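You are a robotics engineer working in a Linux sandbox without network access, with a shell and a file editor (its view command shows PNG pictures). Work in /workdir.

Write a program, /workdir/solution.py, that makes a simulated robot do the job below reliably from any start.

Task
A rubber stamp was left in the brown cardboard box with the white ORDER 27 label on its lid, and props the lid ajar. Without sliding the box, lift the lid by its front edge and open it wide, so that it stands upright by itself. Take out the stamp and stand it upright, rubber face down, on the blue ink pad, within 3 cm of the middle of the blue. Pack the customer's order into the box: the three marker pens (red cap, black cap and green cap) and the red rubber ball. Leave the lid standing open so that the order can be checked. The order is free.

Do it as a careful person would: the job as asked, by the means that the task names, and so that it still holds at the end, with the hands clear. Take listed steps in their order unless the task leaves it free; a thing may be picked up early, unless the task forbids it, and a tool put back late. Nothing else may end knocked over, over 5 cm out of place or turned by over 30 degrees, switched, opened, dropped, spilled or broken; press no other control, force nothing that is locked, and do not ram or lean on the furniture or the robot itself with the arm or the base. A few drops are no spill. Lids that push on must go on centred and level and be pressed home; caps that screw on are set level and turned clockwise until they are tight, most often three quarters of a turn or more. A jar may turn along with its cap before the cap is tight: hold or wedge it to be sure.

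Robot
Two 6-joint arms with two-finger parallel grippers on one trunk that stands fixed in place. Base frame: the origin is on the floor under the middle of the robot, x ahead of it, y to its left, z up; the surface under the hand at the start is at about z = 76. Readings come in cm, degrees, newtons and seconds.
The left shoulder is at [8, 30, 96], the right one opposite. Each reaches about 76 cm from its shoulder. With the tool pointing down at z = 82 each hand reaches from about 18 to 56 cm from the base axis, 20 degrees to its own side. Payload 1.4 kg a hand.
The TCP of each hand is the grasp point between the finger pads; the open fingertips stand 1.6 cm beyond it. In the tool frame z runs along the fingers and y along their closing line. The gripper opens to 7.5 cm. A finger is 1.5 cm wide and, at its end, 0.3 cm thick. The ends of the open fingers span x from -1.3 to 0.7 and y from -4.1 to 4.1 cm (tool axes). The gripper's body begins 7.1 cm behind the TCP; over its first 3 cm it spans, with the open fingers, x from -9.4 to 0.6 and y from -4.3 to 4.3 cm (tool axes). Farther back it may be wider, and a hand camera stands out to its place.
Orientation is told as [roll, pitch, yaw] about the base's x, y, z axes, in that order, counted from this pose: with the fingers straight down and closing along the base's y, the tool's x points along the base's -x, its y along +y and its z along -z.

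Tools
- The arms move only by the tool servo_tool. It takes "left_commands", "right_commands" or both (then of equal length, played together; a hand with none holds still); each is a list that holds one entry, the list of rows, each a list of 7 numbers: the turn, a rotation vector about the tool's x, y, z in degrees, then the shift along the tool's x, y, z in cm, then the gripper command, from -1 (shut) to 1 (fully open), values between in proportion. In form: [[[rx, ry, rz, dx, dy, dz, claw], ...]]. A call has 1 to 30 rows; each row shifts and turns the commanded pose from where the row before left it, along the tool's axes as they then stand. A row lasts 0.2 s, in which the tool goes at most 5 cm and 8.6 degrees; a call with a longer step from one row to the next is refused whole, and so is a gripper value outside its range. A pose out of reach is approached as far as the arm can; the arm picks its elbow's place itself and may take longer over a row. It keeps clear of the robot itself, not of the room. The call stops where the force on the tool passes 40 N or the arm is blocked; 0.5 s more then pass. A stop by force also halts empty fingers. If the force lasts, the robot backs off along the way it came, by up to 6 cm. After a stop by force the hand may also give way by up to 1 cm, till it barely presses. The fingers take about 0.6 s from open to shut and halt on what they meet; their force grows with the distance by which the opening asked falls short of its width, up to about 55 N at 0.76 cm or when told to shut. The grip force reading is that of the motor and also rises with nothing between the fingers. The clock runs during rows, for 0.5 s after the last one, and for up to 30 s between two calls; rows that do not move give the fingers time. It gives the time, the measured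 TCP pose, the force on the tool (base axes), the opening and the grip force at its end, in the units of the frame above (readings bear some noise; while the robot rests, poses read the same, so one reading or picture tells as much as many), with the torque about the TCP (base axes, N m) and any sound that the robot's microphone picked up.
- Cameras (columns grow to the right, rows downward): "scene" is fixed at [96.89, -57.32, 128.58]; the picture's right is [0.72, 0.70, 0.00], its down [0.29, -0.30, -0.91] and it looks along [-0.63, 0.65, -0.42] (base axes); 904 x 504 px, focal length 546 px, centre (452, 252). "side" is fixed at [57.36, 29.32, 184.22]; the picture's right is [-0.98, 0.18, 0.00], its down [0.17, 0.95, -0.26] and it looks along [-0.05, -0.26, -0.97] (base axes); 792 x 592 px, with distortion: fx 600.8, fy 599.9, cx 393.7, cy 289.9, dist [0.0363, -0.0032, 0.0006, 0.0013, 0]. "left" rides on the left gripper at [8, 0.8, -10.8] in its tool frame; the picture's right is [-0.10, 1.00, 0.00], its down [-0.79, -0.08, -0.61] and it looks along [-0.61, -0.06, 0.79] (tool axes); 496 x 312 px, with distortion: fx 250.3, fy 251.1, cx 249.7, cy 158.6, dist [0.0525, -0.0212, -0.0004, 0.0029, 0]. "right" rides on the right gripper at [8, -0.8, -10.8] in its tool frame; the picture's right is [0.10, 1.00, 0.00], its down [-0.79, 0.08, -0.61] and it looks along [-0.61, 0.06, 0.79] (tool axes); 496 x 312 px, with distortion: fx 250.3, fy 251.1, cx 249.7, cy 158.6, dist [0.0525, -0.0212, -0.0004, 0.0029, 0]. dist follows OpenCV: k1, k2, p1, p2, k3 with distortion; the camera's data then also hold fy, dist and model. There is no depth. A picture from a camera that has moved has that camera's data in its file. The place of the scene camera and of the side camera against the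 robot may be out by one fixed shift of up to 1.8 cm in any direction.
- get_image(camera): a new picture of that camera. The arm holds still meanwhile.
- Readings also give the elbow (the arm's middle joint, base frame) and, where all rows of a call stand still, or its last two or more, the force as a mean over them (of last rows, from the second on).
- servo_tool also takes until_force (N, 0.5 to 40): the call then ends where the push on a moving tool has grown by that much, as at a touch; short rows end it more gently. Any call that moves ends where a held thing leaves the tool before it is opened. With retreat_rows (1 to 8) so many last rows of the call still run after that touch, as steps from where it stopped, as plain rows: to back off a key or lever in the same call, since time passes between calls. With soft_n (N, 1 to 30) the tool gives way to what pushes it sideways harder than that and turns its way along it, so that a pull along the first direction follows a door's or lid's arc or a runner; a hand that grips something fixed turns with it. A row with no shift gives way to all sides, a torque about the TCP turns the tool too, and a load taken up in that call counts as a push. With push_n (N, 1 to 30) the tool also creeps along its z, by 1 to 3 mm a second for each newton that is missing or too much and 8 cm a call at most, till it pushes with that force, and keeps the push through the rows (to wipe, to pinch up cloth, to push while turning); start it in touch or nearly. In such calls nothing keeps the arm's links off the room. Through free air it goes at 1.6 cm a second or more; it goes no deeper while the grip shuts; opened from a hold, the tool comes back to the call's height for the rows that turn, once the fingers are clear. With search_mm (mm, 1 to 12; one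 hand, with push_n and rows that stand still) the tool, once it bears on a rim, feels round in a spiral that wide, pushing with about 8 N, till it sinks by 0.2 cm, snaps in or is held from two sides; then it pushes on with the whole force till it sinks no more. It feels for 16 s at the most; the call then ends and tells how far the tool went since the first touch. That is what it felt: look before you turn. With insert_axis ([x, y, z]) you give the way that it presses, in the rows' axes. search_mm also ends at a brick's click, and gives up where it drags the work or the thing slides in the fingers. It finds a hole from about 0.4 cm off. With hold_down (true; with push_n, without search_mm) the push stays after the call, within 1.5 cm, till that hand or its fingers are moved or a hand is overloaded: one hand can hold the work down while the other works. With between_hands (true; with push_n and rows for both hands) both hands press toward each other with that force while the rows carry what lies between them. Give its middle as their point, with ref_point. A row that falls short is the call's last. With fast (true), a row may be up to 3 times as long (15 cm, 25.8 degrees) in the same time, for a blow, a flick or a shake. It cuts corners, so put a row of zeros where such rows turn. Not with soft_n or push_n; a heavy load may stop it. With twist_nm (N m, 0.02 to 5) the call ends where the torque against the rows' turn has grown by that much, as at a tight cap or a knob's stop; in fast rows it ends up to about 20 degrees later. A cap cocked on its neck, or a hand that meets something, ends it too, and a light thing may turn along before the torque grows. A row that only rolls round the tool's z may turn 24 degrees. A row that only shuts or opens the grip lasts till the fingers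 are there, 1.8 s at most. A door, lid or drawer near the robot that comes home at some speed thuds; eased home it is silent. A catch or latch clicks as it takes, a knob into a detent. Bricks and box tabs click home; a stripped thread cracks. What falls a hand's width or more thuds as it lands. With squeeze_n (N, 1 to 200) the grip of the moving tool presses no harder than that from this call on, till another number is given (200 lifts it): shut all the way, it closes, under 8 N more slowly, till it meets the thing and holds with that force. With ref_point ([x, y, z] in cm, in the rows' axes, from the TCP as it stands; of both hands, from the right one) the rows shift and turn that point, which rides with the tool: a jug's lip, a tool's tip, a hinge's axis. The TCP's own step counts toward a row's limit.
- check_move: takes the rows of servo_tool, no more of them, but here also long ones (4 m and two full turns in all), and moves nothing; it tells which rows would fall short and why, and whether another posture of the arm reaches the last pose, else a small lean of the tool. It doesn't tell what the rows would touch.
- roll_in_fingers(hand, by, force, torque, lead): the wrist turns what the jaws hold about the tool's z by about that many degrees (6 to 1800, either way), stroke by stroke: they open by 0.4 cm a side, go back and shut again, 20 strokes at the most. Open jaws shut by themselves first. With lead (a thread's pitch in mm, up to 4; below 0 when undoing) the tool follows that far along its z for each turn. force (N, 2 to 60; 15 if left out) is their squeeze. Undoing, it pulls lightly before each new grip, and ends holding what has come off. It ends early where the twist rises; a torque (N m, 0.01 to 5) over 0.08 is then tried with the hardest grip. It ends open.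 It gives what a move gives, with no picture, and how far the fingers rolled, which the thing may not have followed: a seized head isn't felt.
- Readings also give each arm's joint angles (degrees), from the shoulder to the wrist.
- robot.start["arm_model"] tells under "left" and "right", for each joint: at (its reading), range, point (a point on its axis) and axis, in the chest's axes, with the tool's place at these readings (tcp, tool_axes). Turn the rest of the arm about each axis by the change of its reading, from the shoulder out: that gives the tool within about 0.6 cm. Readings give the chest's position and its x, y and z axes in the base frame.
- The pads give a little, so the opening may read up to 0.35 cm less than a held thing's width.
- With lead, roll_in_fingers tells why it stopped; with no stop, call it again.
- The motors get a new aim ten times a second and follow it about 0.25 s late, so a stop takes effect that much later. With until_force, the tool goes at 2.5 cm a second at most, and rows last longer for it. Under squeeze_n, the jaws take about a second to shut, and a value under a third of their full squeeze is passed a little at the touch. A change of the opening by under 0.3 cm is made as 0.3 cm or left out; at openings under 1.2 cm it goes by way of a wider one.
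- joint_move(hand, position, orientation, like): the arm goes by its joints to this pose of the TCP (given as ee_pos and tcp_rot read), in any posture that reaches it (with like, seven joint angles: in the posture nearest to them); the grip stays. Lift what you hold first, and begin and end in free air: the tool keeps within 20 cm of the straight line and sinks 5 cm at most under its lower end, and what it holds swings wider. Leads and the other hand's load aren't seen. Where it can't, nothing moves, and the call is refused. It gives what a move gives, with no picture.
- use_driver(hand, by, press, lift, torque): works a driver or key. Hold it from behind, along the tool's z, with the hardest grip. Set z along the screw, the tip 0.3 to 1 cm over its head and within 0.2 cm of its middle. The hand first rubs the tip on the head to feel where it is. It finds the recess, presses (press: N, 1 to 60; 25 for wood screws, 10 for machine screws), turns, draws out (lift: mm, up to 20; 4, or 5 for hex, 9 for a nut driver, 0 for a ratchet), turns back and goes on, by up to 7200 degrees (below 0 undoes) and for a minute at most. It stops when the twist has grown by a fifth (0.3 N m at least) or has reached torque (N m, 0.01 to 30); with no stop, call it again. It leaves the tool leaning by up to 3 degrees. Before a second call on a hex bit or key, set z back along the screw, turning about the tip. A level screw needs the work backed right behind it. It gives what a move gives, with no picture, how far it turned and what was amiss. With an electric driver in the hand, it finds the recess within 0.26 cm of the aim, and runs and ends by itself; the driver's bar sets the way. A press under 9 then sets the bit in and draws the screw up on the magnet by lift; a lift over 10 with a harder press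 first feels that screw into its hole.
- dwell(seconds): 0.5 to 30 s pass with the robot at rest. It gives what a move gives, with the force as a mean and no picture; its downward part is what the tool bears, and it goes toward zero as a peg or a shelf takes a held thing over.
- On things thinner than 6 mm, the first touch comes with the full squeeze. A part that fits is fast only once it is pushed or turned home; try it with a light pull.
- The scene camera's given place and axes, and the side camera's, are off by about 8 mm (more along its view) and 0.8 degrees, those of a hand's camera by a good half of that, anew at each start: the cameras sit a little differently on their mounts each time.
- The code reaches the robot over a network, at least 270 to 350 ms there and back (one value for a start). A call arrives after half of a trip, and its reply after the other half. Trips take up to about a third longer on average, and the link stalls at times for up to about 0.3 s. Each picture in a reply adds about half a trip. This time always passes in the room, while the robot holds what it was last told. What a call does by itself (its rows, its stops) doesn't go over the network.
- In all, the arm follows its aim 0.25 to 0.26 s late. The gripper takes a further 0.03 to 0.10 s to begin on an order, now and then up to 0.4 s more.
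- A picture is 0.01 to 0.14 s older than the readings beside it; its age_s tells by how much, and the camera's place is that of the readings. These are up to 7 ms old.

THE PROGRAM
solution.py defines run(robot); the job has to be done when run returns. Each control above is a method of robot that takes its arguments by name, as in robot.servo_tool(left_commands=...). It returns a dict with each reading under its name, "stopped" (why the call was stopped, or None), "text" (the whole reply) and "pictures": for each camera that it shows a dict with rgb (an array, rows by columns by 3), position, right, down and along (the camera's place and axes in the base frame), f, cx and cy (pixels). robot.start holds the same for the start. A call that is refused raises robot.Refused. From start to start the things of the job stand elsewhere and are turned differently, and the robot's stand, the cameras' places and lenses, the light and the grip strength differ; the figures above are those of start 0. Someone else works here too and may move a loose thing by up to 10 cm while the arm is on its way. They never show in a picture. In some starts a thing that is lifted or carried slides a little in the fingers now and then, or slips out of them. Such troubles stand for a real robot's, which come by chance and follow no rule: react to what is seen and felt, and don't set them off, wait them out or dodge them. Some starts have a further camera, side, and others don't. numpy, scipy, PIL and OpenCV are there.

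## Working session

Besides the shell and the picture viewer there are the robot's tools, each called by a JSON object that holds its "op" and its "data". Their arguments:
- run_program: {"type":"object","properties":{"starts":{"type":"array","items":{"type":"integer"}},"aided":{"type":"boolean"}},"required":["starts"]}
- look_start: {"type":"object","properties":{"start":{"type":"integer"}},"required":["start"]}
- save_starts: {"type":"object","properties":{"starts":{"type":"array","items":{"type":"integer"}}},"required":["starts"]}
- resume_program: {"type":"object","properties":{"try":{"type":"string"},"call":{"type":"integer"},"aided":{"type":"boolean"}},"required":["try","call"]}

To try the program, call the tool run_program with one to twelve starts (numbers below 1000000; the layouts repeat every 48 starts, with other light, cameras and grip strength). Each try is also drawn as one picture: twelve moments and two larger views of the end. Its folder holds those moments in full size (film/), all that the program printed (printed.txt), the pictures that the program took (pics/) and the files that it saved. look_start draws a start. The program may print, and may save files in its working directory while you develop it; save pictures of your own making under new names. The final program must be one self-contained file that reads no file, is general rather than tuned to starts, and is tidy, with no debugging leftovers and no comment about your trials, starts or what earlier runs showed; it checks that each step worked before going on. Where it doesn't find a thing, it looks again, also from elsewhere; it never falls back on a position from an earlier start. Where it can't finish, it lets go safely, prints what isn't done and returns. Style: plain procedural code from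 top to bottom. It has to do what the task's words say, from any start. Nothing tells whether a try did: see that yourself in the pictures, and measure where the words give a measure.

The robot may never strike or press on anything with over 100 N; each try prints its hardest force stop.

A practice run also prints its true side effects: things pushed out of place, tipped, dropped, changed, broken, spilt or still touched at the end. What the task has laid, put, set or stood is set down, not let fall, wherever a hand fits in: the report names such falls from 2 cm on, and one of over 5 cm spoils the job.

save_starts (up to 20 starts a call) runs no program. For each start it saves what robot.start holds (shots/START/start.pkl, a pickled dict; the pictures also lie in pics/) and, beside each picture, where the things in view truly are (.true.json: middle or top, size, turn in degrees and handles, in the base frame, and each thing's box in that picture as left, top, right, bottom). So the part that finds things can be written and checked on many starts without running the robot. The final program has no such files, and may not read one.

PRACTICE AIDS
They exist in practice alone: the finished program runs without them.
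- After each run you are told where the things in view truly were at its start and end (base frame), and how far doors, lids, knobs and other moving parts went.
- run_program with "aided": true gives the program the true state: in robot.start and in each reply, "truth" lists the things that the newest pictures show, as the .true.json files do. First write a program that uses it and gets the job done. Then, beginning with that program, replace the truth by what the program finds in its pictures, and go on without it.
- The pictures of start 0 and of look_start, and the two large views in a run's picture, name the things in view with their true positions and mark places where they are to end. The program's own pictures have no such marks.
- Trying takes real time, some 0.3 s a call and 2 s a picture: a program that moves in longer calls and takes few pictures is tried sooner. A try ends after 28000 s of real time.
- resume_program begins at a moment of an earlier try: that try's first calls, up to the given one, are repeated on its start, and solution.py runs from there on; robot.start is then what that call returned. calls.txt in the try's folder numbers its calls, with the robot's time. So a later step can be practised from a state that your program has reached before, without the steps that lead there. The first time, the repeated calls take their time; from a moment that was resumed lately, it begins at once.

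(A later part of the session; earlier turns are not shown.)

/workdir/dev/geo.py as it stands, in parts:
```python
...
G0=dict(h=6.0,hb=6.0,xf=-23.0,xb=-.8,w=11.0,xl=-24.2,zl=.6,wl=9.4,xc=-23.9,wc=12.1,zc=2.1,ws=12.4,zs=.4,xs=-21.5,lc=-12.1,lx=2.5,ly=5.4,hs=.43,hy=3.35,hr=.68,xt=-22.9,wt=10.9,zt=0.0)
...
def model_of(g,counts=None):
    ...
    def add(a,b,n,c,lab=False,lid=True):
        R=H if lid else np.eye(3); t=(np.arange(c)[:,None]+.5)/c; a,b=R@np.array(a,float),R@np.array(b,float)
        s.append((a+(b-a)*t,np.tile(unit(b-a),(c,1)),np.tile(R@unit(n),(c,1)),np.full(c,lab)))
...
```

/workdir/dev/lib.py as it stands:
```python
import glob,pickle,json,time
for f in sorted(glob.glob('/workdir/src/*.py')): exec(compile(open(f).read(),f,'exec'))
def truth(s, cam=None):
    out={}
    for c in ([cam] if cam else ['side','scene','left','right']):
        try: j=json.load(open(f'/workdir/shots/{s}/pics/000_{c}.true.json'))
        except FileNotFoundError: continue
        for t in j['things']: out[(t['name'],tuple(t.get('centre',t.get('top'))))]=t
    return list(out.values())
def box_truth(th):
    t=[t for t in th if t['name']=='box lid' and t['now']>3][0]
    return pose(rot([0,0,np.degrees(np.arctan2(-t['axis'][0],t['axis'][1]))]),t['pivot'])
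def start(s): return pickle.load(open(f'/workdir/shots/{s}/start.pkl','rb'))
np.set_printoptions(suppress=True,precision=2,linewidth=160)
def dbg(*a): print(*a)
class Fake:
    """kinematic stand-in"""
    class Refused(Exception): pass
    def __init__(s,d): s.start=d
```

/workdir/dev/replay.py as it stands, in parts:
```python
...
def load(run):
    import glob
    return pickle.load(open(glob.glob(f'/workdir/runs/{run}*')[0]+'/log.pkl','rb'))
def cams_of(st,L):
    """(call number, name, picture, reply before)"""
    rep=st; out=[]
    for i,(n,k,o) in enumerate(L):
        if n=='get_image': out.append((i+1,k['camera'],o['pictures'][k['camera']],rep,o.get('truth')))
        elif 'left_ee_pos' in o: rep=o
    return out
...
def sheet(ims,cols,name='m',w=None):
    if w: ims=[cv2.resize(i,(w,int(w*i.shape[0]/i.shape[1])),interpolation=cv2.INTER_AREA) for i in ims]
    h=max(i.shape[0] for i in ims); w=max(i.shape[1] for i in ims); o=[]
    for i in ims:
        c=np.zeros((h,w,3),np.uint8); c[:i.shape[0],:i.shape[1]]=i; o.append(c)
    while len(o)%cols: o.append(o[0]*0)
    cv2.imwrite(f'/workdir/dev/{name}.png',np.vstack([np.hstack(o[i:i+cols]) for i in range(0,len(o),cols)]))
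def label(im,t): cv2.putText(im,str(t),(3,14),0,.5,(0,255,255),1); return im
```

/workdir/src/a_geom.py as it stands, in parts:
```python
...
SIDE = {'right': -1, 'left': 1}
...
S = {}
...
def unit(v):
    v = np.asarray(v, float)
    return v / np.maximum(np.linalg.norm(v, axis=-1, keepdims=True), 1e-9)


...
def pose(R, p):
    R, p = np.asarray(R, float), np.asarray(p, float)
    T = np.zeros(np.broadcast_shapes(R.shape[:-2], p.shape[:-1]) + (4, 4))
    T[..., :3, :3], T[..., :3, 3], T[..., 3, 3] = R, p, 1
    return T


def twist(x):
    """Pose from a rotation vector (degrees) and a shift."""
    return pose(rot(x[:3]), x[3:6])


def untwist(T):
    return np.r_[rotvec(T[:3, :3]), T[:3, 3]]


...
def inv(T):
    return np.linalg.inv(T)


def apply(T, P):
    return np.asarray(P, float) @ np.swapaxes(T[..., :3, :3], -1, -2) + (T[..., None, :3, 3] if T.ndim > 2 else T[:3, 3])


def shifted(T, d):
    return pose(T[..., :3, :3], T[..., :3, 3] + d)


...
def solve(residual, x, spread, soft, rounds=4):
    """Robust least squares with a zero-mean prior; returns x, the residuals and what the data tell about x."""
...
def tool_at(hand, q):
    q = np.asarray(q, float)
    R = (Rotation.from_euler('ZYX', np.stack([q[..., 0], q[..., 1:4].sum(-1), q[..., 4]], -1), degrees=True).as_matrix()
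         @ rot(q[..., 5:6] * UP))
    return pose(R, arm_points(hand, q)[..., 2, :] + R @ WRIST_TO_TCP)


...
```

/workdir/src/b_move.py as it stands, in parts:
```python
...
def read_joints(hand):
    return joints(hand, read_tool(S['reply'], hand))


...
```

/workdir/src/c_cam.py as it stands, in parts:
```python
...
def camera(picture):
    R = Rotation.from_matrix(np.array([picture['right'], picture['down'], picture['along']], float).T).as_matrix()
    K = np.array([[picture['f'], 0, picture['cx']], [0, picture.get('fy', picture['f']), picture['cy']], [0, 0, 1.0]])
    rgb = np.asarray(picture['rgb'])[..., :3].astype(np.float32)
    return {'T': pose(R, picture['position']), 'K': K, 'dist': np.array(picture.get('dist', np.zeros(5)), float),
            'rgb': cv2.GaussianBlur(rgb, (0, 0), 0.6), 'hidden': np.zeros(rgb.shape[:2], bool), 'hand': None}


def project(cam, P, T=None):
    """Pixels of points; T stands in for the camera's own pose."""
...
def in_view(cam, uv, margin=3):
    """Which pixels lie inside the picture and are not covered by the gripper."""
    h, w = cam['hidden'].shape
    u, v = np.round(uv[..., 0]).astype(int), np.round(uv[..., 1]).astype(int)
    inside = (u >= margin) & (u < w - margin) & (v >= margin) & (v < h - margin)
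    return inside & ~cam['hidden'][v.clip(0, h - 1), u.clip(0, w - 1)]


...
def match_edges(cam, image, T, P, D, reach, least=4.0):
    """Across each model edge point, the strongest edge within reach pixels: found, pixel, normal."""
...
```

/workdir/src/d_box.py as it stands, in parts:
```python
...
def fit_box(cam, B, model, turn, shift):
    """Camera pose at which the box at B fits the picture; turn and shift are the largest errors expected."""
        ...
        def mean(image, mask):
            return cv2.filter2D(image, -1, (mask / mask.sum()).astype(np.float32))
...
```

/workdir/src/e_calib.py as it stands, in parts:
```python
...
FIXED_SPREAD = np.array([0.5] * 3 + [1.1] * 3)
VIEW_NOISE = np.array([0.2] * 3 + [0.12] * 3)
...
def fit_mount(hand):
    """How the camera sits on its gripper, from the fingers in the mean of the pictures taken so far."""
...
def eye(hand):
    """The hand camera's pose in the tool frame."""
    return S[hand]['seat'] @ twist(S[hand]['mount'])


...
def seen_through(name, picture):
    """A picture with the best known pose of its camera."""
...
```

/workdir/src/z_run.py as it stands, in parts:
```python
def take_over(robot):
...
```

View /workdir/dev/m.png

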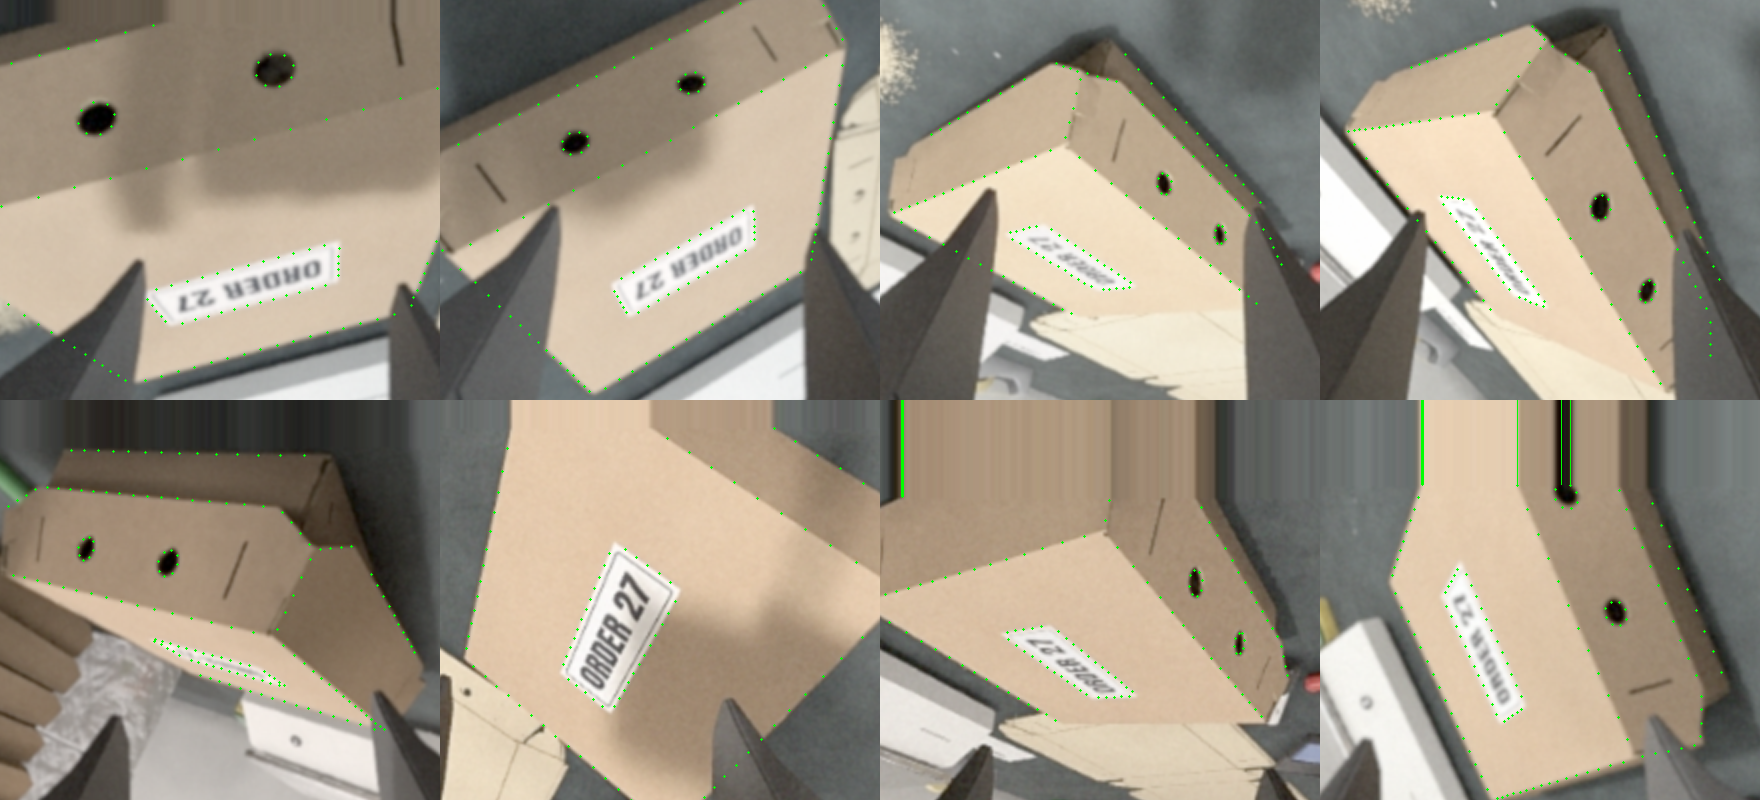

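```bash
cd /workdir; cat > dev/t4.py <<'E'
exec(open('/workdir/dev/geo.py').read().split("if __name__")[0])
g={'h': 6.0, 'hb': 5.88, 'xf': -24.18, 'xb': -1.08, 'w': 11.53, 'xl': -24.87, 'zl': 0.03, 'wl': 9.62, 'xc': -24.99, 'wc': 12.49, 'zc': 1.92, 'ws': 12.97, 'zs': 0.16, 'xs': -22.18, 'lc': -12.57, 'lx': 2.53, 'ly': 5.54, 'hs': 0.43, 'hy': 3.51, 'hr': 0.71, 'xt': -24.06, 'wt': 10.9, 'zt': -0.02}
model=model_of(list(g.values())); keep=model[2][:,2]>-.6; model=tuple(m[keep] for m in model)
print([t for t in truth(3) if 'order' in t['name']])
D={}
for s in (0,2,3):
    L=pickle.load(open(f'/workdir/runs/005_start{s}/log.pkl','rb')); L=[(v['hand'],v['pic'],v['r']) for v in L]
    if s==3: st,LL=load('008'); L+=[(nm,p,r) for n,nm,p,r,_ in cams_of(st,LL) if n<34]
    take_over(Fake(start(s))); B=box_truth(truth(s))
    for h in SIDE: D[s,h]=dict(v=[],q0=read_joints(h),seat=S[h]['seat'])
    for h,pic,r in L:
        S['reply']=r; cam=seen_through(h,pic); S[h]['pictures'].append(cam['rgb'])
        fit=fit_box(cam,B,model,10,4)
        if fit and fit['share']>.8:
            cam['T']=fit['T']; fit=fit_box(cam,B,model,3,3)
        if fit and fit['share']>.85 and fit['count']>70: D[s,h]['v'].append((cam['q'],fit['T'],fit['info'],fit['share']))
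    for h in SIDE: fit_mount(h); D[s,h]['f']=S[h]['fingers']; print(s,h,len(D[s,h]['v']),S[h]['mount'])
pickle.dump(D,open('/workdir/dev/D.pkl','wb'))
E
python3 dev/t4.py; cat > dev/t5.py <<'E'
exec(open('/workdir/dev/replay.py').read())
D=pickle.load(open('/workdir/dev/D.pkl','rb'))
for extra in (0,1,2,3):
  print('extra',['none','base shift','tool shift','shift of box'][extra])
  for (s,h),d in D.items():
    def tool(q,x):
        T=tool_at(h,q+x[:6])
        if extra==1: T=shifted(T,x[12:15])
        if extra==2: T=T@pose(np.eye(3),x[12:15])
        if extra==3: T=shifted(T,x[12:15]*[1,0,0])
        return T
    def res(x,w=True):
        o=[d['f'][1]@(x[6:12]-d['f'][0])]
        for q,T,H,_ in d['v']:
            W=np.linalg.cholesky(np.linalg.inv(np.linalg.inv(H/3+1e-3*np.eye(6))+np.diag(VIEW_NOISE**2))).T
            e=untwist(inv(T)@tool(q,x)@d['seat']@twist(x[6:12])); o.append(W@e if w else e)
        return np.concatenate(o)
    x,r,H=solve(res,np.zeros(15),[5]*6+[3]*6+[2]*3,3,5)
    e=untwist(inv(tool_at(h,d['q0']))@tool(d['q0'],x))
    print(s,h[0],x[:6],x[12:] if extra else '','start err',e,'rms %.2f'%np.sqrt(np.mean(r**2)),res(x,False).reshape(-1,6)[1:].std(0) if extra<2 else '')
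E
python3 dev/t5.py
```

```text
[]
0 right 20 [ 0.1  -0.05 -0.14  0.09  0.61 -0.65]
0 left 11 [-0.41  0.33  0.62  0.05  0.06 -0.8 ]
2 right 21 [-0.12  0.28  0.59  0.23 -0.16 -0.65]
2 left 13 [ 0.35  0.1   0.05  0.2   0.36 -0.75]
3 right 27 [-0.11 -0.11 -0.1  -0.13  0.15  0.29]
3 left 18 [-0.44 -0.16 -0.32  0.04  0.4   0.47]
extra none
0 r [-0.55  0.52  0.2   0.51 -1.1  -0.78]  start err [-1.13  1.2  -0.22  0.39 -0.06  0.31] rms 0.56 [0.16 0.19 0.13 0.12 0.11 0.09]
0 l [ 0.12  2.87 -2.91  4.61 -1.06  3.72]  start err [-0.89  4.62  3.67  0.73  0.66  0.19] rms 0.79 [0.21 0.19 0.13 0.2  0.13 0.11]
2 r [ 0.6   0.71 -0.11  0.96  1.52  0.55]  start err [ 1.53  1.55 -0.06  0.44 -0.05  0.27] rms 0.53 [0.16 0.22 0.09 0.09 0.09 0.09]
2 l [ 0.07 -0.4   2.12 -2.16  1.46 -1.24]  start err [ 1.46 -0.44 -1.3   0.2  -0.48  0.67] rms 1.38 [0.33 0.14 0.18 0.15 0.32 0.11]
3 r [ 1.1   0.43  0.12  0.08  2.15 -2.33]  start err [ 2.14  0.67 -3.44  0.15 -0.16  0.26] rms 0.70 [0.23 0.16 0.16 0.11 0.14 0.11]
3 l [ 1.92  4.16 -4.29  7.94  1.22 -0.45]  start err [ 1.36  7.81 -2.39  1.55  0.68  0.06] rms 3.40 [0.82 0.51 0.84 0.46 0.4  0.26]
extra base shift
0 r [-0.46  0.4  -0.23  1.03 -1.1  -0.71] [ 0.06 -0.05 -0.27] start err [-1.12  1.18 -0.23  0.3  -0.06  0.33] rms 0.55 [0.14 0.19 0.14 0.13 0.11 0.08]
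0 l [-0.53  0.63 -0.23  4.   -1.21  3.22] [ 1.18 -0.07 -0.26] start err [-1.08  4.43  3.83  0.43  0.22  0.15] rms 0.36 [0.1  0.15 0.09 0.05 0.08 0.08]
2 r [ 0.46  0.73 -0.44  1.26  1.53  0.44] [-0.07  0.11 -0.14] start err [ 1.53  1.55 -0.02  0.45 -0.04  0.28] rms 0.52 [0.16 0.21 0.09 0.09 0.09 0.08]
2 l [ 0.78  1.2  -0.42 -1.31  1.56 -0.96] [-1.21  0.21  0.05] start err [ 1.56 -0.54 -1.73  0.59  0.15  0.57] rms 0.51 [0.15 0.12 0.12 0.14 0.12 0.08]
3 r [ 0.76  0.07 -0.29  0.8   2.1  -2.61] [-0.01  0.33 -0.43] start err [ 2.09  0.63 -3.38  0.19 -0.03  0.29] rms 0.62 [0.13 0.14 0.13 0.1  0.13 0.1 ]
3 l [ 0.33  1.68 -1.1   7.53  1.17 -1.27] [ 2.15  0.35 -0.68] start err [ 1.14  8.11 -1.63  0.59  0.09  0.43] rms 2.44 [0.35 0.4  0.88 0.45 0.42 0.16]
extra tool shift
0 r [-0.54  0.53 -0.18  0.91 -1.1  -0.75] [ 0.15 -0.01  0.14] start err [-1.12  1.23 -0.19  0.5  -0.06  0.29] rms 0.47 
0 l [ 0.19  2.01 -2.28  4.71 -1.01  3.77] [-0.16  0.02  0.5 ] start err [-0.84  4.48  3.65  0.87  0.7   0.41] rms 0.63 
2 r [ 0.63  0.62 -0.06  0.98  1.52  0.58] [-0.04 -0.04  0.09] start err [ 1.53  1.53 -0.06  0.42 -0.07  0.33] rms 0.51 
2 l [ 0.18 -0.01  1.47 -1.75  1.58 -1.34] [ 0.31 -0.03 -0.38] start err [ 1.58 -0.28 -1.51  0.38 -0.48  0.24] rms 0.97 
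3 r [ 1.13  0.28 -0.08  0.41  2.17 -2.22] [ 0.14 -0.05  0.26] start err [ 2.16  0.64 -3.36  0.29 -0.2   0.33] rms 0.53 
3 l [ 1.46  4.03 -3.95  7.89  1.25 -0.53] [-0.3   0.59  0.64] start err [ 1.36  7.96 -2.02  1.5   0.99  0.78] rms 2.50 
extra shift of box
0 r [-0.54  0.47  0.26  0.5  -1.1  -0.78] [0.03 0.   0.  ] start err [-1.13  1.21 -0.22  0.38 -0.05  0.3 ] rms 0.56 
0 l [-0.6   0.84  0.04  3.54 -1.25  3.17] [1.16 0.   0.  ] start err [-1.13  4.45  3.85  0.43  0.26  0.14] rms 0.38 
2 r [ 0.59  0.75 -0.17  0.98  1.52  0.54] [-0.03  0.    0.  ] start err [ 1.53  1.55 -0.05  0.45 -0.06  0.27] rms 0.53 
2 l [ 1.01  1.07 -0.35 -1.23  1.61 -0.79] [-1.3  0.   0. ] start err [ 1.6  -0.52 -1.8   0.73  0.08  0.56] rms 0.53 
3 r [ 1.08  0.48  0.06  0.09  2.15 -2.34] [-0.03  0.    0.  ] start err [ 2.14  0.67 -3.43  0.15 -0.17  0.26] rms 0.70 
3 l [ 0.78  2.08 -0.3   6.49  1.15 -0.94] [1.9 0.  0. ] start err [ 1.18  8.28 -1.74  0.9   0.01  0.32] rms 2.49 
```

```bash
cd /workdir; cat > dev/geo2.py <<'E'
exec(open('/workdir/dev/geo.py').read().split("if __name__")[0])
G0.update({'h': 6.0, 'hb': 5.88, 'xf': -24.0, 'xb': -.9, 'w': 11.53, 'xl': -24.7, 'zl': 0.03, 'wl': 9.62, 'xc': -24.8, 'wc': 12.49, 'zc': 1.92, 'ws': 12.97, 'zs': 0.16, 'xs': -22., 'lc': -12.4, 'lx': 2.53, 'ly': 5.54, 'hs': 0.43, 'hy': 3.51, 'hr': 0.71, 'xt': -23.9, 'wt': 10.9, 'zt': -0.02})
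V=pickle.load(open('/workdir/dev/closed.pkl','rb')); g=np.array(list(G0.values())); views=[]; arms={}
M=model_of(g); M=tuple(m[M[2][:,2]>-.6] for m in M)
for s,i,cam,B,_,_ in V:
    if (s,cam['hand']) not in arms:
        take_over(Fake(start(s))); a=arms[s,cam['hand']]=dict(seat=S[cam['hand']]['seat'],x=np.zeros(15),i=len(arms),h=cam['hand'],f=pickle.load(open('/workdir/dev/D.pkl','rb'))[s,cam['hand']]['f'])
    views.append(dict(cam=cam,B=B,arm=arms[s,cam['hand']],x=np.zeros(6),T0=fit_box(cam,B,M,4,3)['T']))
def camT(v,a,x):
    if v['arm'] is None: return v['cam']['given']@twist(x)
    return shifted(tool_at(v['cam']['hand'],v['cam']['q']+a[:6]),a[12:])@v['arm']['seat']@twist(a[6:12])@twist(x)
for a in arms.values():
    vs=[v for v in views if v['arm'] is a]
    a['x']=solve(lambda y:np.concatenate([untwist(inv(v['T0'])@camT(v,y,np.zeros(6)))/.5 for v in vs]),np.zeros(15),[3]*6+[.35]*6+[1,.3,.3],2)[0]
    for v in vs: v['x']=untwist(inv(camT(v,a['x'],np.zeros(6)))@v['T0'])
for s in range(48):
    st=start(s); B=box_truth(truth(s))
    for n in('scene','side'):
        c=camera(st['pictures'][n]); c['given']=c['T']; c['rgb']=c['rgb']; f=fit_box(c,B,M,3,4)
        if f and f['share']>.75: views.append(dict(cam=c,B=B,arm=None,x=untwist(inv(c['T'])@f['T'])))
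print(len(views))
ng=len(g); na=15*len(arms)
for it,reach in enumerate((4,3,3,2,2,2,2)):
    N=ng+na+6*len(views); A=np.zeros((N,N)); b=np.zeros(N); M0=model_of(g); Ms=[model_of(g+e*1e-3)[0] for e in np.eye(ng)]; sh=[]
    for j,v in enumerate(views):
        cam,B=v['cam'],v['B']; a=v['arm'] or dict(x=np.zeros(15),i=0); T=camT(v,a['x'],v['x'])
        P,D,Nn=apply(B,M0[0]),M0[1]@B[:3,:3].T,M0[2]@B[:3,:3].T
        use=((unit(T[:3,3]-P)*Nn).sum(1)>.08)&in_view(cam,project(cam,P,T))
        ok,hit,n=match_edges(cam,cam['rgb'],T,P,D,reach); sp=M0[3]
        ok[sp],hit[sp],_=match_edges(cam,2*(cam['rgb'][...,0]-cam['rgb'][...,2]),T,P[sp],D[sp],reach); ok&=use
        f=lambda P,T:((project(cam,P,T)-hit)*n).sum(1)*ok/.8
        r=f(P,T); sh.append((np.abs(r[ok])<1.1).sum()/use.sum())
        J=np.array([(f(apply(B,m),T)-r)/1e-3 for m in Ms]+[(f(P,camT(v,a['x']+e*1e-3,v['x']))-r)/1e-3 for e in np.eye(15)]+[(f(P,camT(v,a['x'],v['x']+e*1e-3))-r)/1e-3 for e in np.eye(6)]).T
        w=1/(1+(r/(reach/2.5))**2)/3; ix=np.r_[np.arange(ng),ng+15*a['i']+np.arange(15),ng+na+6*j+np.arange(6)]
        A[np.ix_(ix,ix)]+=J.T@(J*w[:,None]); b[ix]+=J.T@(w*r)
    xs=np.concatenate([g-np.array(list(G0.values()))]+[a['x'] for a in arms.values()]+[v['x'] for v in views])
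    sp=np.concatenate([[1]*(ng-1)+[.03]]+[[1.5,1.5,1.5,4,3,3]+[3]*6+([1.5,.5,.5] if a['h']=='left' else [.02]*3) for a in arms.values()]+[[.15]*3+[.08]*3 if v['arm'] else FIXED_SPREAD for v in views])
    A+=np.diag(sp**-2); b+=xs/sp**2
    for a in arms.values():
        ix=ng+15*a['i']+6+np.arange(6); W=a['f'][1].T@a['f'][1]; A[np.ix_(ix,ix)]+=W; b[ix]+=W@(a['x'][6:12]-a['f'][0])
    d=-np.linalg.solve(A,b); g=g+d[:ng]
    for a in arms.values(): a['x']=a['x']+d[ng+15*a['i']:][:15]
    for j,v in enumerate(views): v['x']=v['x']+d[ng+na+6*j:][:6]
print(np.mean(sh).round(2),dict(zip(names,g.round(2).tolist())))
print(np.sqrt(np.diag(np.linalg.inv(A)))[:ng]); print(np.array([v['x'] for v in views if v['arm']]).std(0))
X=np.array([v['x'] for v in views if not v['arm']]); print(X.mean(0),X.std(0))
for k,a in arms.items(): print(k,a['x'],a['x'][6:12]-a['f'][0])
E
time python3 dev/geo2.py; grep -h -o '"name": "order[^}]*}' -r shots/*/pics/*.true.json | head -3;  python3 - <<'E'
import json,glob
seen=set()
for f in glob.glob('/workdir/shots/*/pics/*.true.json')+glob.glob('/workdir/runs/*/pics/*.true.json'):
    for t in json.load(open(f))['things']:
        if t['name'] not in seen: seen.add(t['name']); print(f[9:18],{k:v for k,v in t.items() if k!='box'})
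E
```

```text
183
0.96 {'h': 6.23, 'hb': 6.11, 'xf': -24.18, 'xb': -1.05, 'w': 11.52, 'xl': -24.86, 'zl': 0.25, 'wl': 9.6, 'xc': -24.98, 'wc': 12.51, 'zc': 2.17, 'ws': 12.95, 'zs': 0.36, 'xs': -22.14, 'lc': -12.6, 'lx': 2.53, 'ly': 5.53, 'hs': 0.43, 'hy': 3.51, 'hr': 0.7, 'xt': -23.84, 'wt': 10.85, 'zt': -0.03}
[0.05 0.06 0.05 0.06 0.01 0.05 0.06 0.04 0.05 0.02 0.06 0.01 0.06 0.06 0.05 0.   0.01 0.   0.01 0.01 0.07 0.13 0.03]
[0.12 0.16 0.05 0.07 0.06 0.04]
[-0.    0.1   0.03  0.05  0.02 -0.08] [0.29 0.29 0.3  0.69 0.62 0.89]
(0, 'right') [-0.57  0.43 -0.1   0.76 -1.18 -0.8   0.47 -0.   -0.12  0.08  0.69 -0.67  0.    0.    0.  ] [ 0.37  0.05  0.02 -0.01  0.08 -0.02]
(0, 'left') [-0.5   0.43  0.02  3.97 -1.2   3.28 -0.42  0.46  0.62  0.02  0.05 -0.8   1.28 -0.15 -0.04] [-0.01  0.13  0.   -0.03 -0.    0.  ]
(2, 'right') [ 0.57  0.66 -0.56  1.41  1.48  0.48 -0.43  0.26  0.57  0.23 -0.25 -0.58  0.    0.    0.  ] [-0.31 -0.02 -0.02  0.   -0.08  0.07]
(2, 'left') [ 0.81  1.1  -0.48 -1.21  1.64 -0.84  0.52  0.19  0.04  0.17  0.4  -0.76 -1.19  0.17  0.19] [ 0.17  0.09 -0.01 -0.02  0.04 -0.01]
(3, 'right') [ 1.09  0.41 -0.34  0.47  2.11 -2.37  0.02 -0.23 -0.08 -0.11  0.16  0.31  0.    0.01 -0.01] [ 0.12 -0.12  0.02  0.03  0.01  0.02]
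(3, 'left') [ 0.11  2.7  -2.01  7.35  1.13 -0.9  -0.42  0.6  -0.42 -0.15  0.41  0.44  1.97  0.59 -0.19] [ 0.02  0.76 -0.1  -0.19  0.01 -0.03]
"name": "order box", "centre": [59.9, -10.0, 78.9], "size": [23.4, 21.9, 5.8], "yaw": 0.0, "tilt": 0, "foot_top_z": [76.0, 81.8], "box": [-4, 189, 79, 256]}
"name": "order box", "centre": [59.9, -10.0, 78.9], "size": [23.4, 21.9, 5.8], "yaw": 0.0, "tilt": 0, "foot_top_z": [76.0, 81.8], "box": [332, 154, 507, 212]}
"name": "order box", "centre": [59.9, -10.0, 78.9], "size": [23.4, 21.9, 5.8], "yaw": 0.0, "tilt": 0, "foot_top_z": [76.0, 81.8]}
shots/3/p {'name': 'box lid', 'centre': [60.3, -5.0, 82.3], 'handles': [[47.7, -5.0, 80.5]], 'moves': 'turns', 'axis': [0.0, 1.0, 0.0], 'pivot': [71.6, -5.0, 76.1], 'now': 7.7, 'shut_open': [0.0, 98.0]}
shots/3/p {'name': 'ink pad', 'top': [50.2, 37.9, 77.5], 'size': [9.6, 5.8], 'yaw': -36.0}
shots/3/p {'name': 'marker pen', 'centre': [42.0, 17.0, 76.9], 'size': [13.5, 2.0, 1.8], 'yaw': 0.0, 'tilt': 0, 'foot_top_z': [76.0, 77.8]}
shots/3/p {'name': 'rubber ball', 'centre': [37.2, 23.5, 78.2], 'size': [4.5, 4.5, 4.5], 'yaw': -57.0, 'tilt': 0, 'foot_top_z': [76.0, 80.5]}
shots/3/p {'name': 'lid right flap', 'centre': [62.8, 30.9, 76.1], 'handles': [[60.7, 31.6, 76.1]], 'moves': 'turns', 'axis': [0.0, 1.0, 0.0], 'pivot': [65.8, 31.6, 76.1], 'now': -0.0, 'shut_open': [73.0, 0.0]}
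shots/3/p {'name': 'lid right corner tab', 'centre': [62.7, 17.3, 76.1], 'handles': [[63.7, 16.0, 76.1]], 'moves': 'turns', 'axis': [-0.96, -0.26, 0.0], 'pivot': [62.8, 19.0, 76.1], 'now': 0.0, 'shut_open': [85.0, 0.0]}
shots/3/p {'name': 'lid right back tab', 'centre': [63.4, 45.2, 76.3], 'handles': [[62.2, 44.8, 76.3]], 'moves': 'turns', 'axis': [-0.3, 0.95, 0.0], 'pivot': [64.9, 45.6, 76.3], 'now': 0.0, 'shut_open': [88.0, 0.0]}
shots/39/ {'name': 'order box', 'centre': [64.9, -10.0, 78.9], 'size': [23.4, 21.9, 5.8], 'yaw': 0.0, 'tilt': 0, 'foot_top_z': [76.0, 81.8]}
shots/23/ {'name': 'takeaway box', 'centre': [51.6, -64.4, 91.8], 'size': [23.4, 21.9, 5.8], 'yaw': 177.0, 'tilt': 0, 'foot_top_z': [88.9, 94.7]}
shots/42/ {'name': 'tray right flap', 'centre': [64.0, 51.0, 76.3], 'handles': [[61.9, 50.5, 76.3]], 'moves': 'turns', 'axis': [-0.01, 1.0, 0.0], 'pivot': [66.8, 50.5, 76.3], 'now': -0.0, 'shut_open': [90.0, 0.0]}
real	0m47.122s
user	0m44.399s
sys	0m1.644s
```

```bash
cd /workdir; ls runs/008_start3/film; python3 - <<'E'
exec(open('/workdir/dev/replay.py').read())
st,L=load('008'); ims=[]
for n,name,pic,rep,_ in cams_of(st,L):
    if n in (60,63,66,68): ims.append(label(cv2.resize(pic['rgb'][130:400,240:560,::-1],None,fx=1.3,fy=1.3),n))
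    if n in (69,): ims.append(label(cv2.resize(pic['rgb'][100:450,200:610,::-1],None,fx=1,fy=1),n))
    if n in (71,73,75): ims.append(label(cv2.resize(pic['rgb'][:,:,::-1],None,fx=.83,fy=.83),n))
sheet(ims,4)
for i in (54,57,60,63,66): print(i+1,{k:L[i][2][k] for k in('right_ee_pos','right_tcp_rot','right_wrist_force')})
E
```

```text
00_0s.png
01_12s.png
02_26s.png
03_43s.png
04_59s.png
05_76s.png
06_93s.png
07_99s.png
08_106s.png
09_113s.png
10_120s.png
11_135s.png
55 {'right_ee_pos': [56.82, -5.09, 98.32], 'right_tcp_rot': [-84.6, -3.0, 90.6], 'right_wrist_force': [-4.8, -2.2, 1.0]}
58 {'right_ee_pos': [62.02, -5.29, 101.75], 'right_tcp_rot': [-87.9, -2.8, 90.8], 'right_wrist_force': [-4.0, -3.4, 0.7]}
61 {'right_ee_pos': [65.97, -5.4, 103.29], 'right_tcp_rot': [-88.0, -2.9, 90.8], 'right_wrist_force': [-7.7, -4.8, 0.0]}
64 {'right_ee_pos': [70.1, -5.61, 104.08], 'right_tcp_rot': [-88.1, -3.0, 90.9], 'right_wrist_force': [-13.5, -7.4, -0.1]}
67 {'right_ee_pos': [60.37, -5.44, 103.46], 'right_tcp_rot': [-87.2, -2.4, 90.7], 'right_wrist_force': [8.2, 5.9, -3.8]}
```

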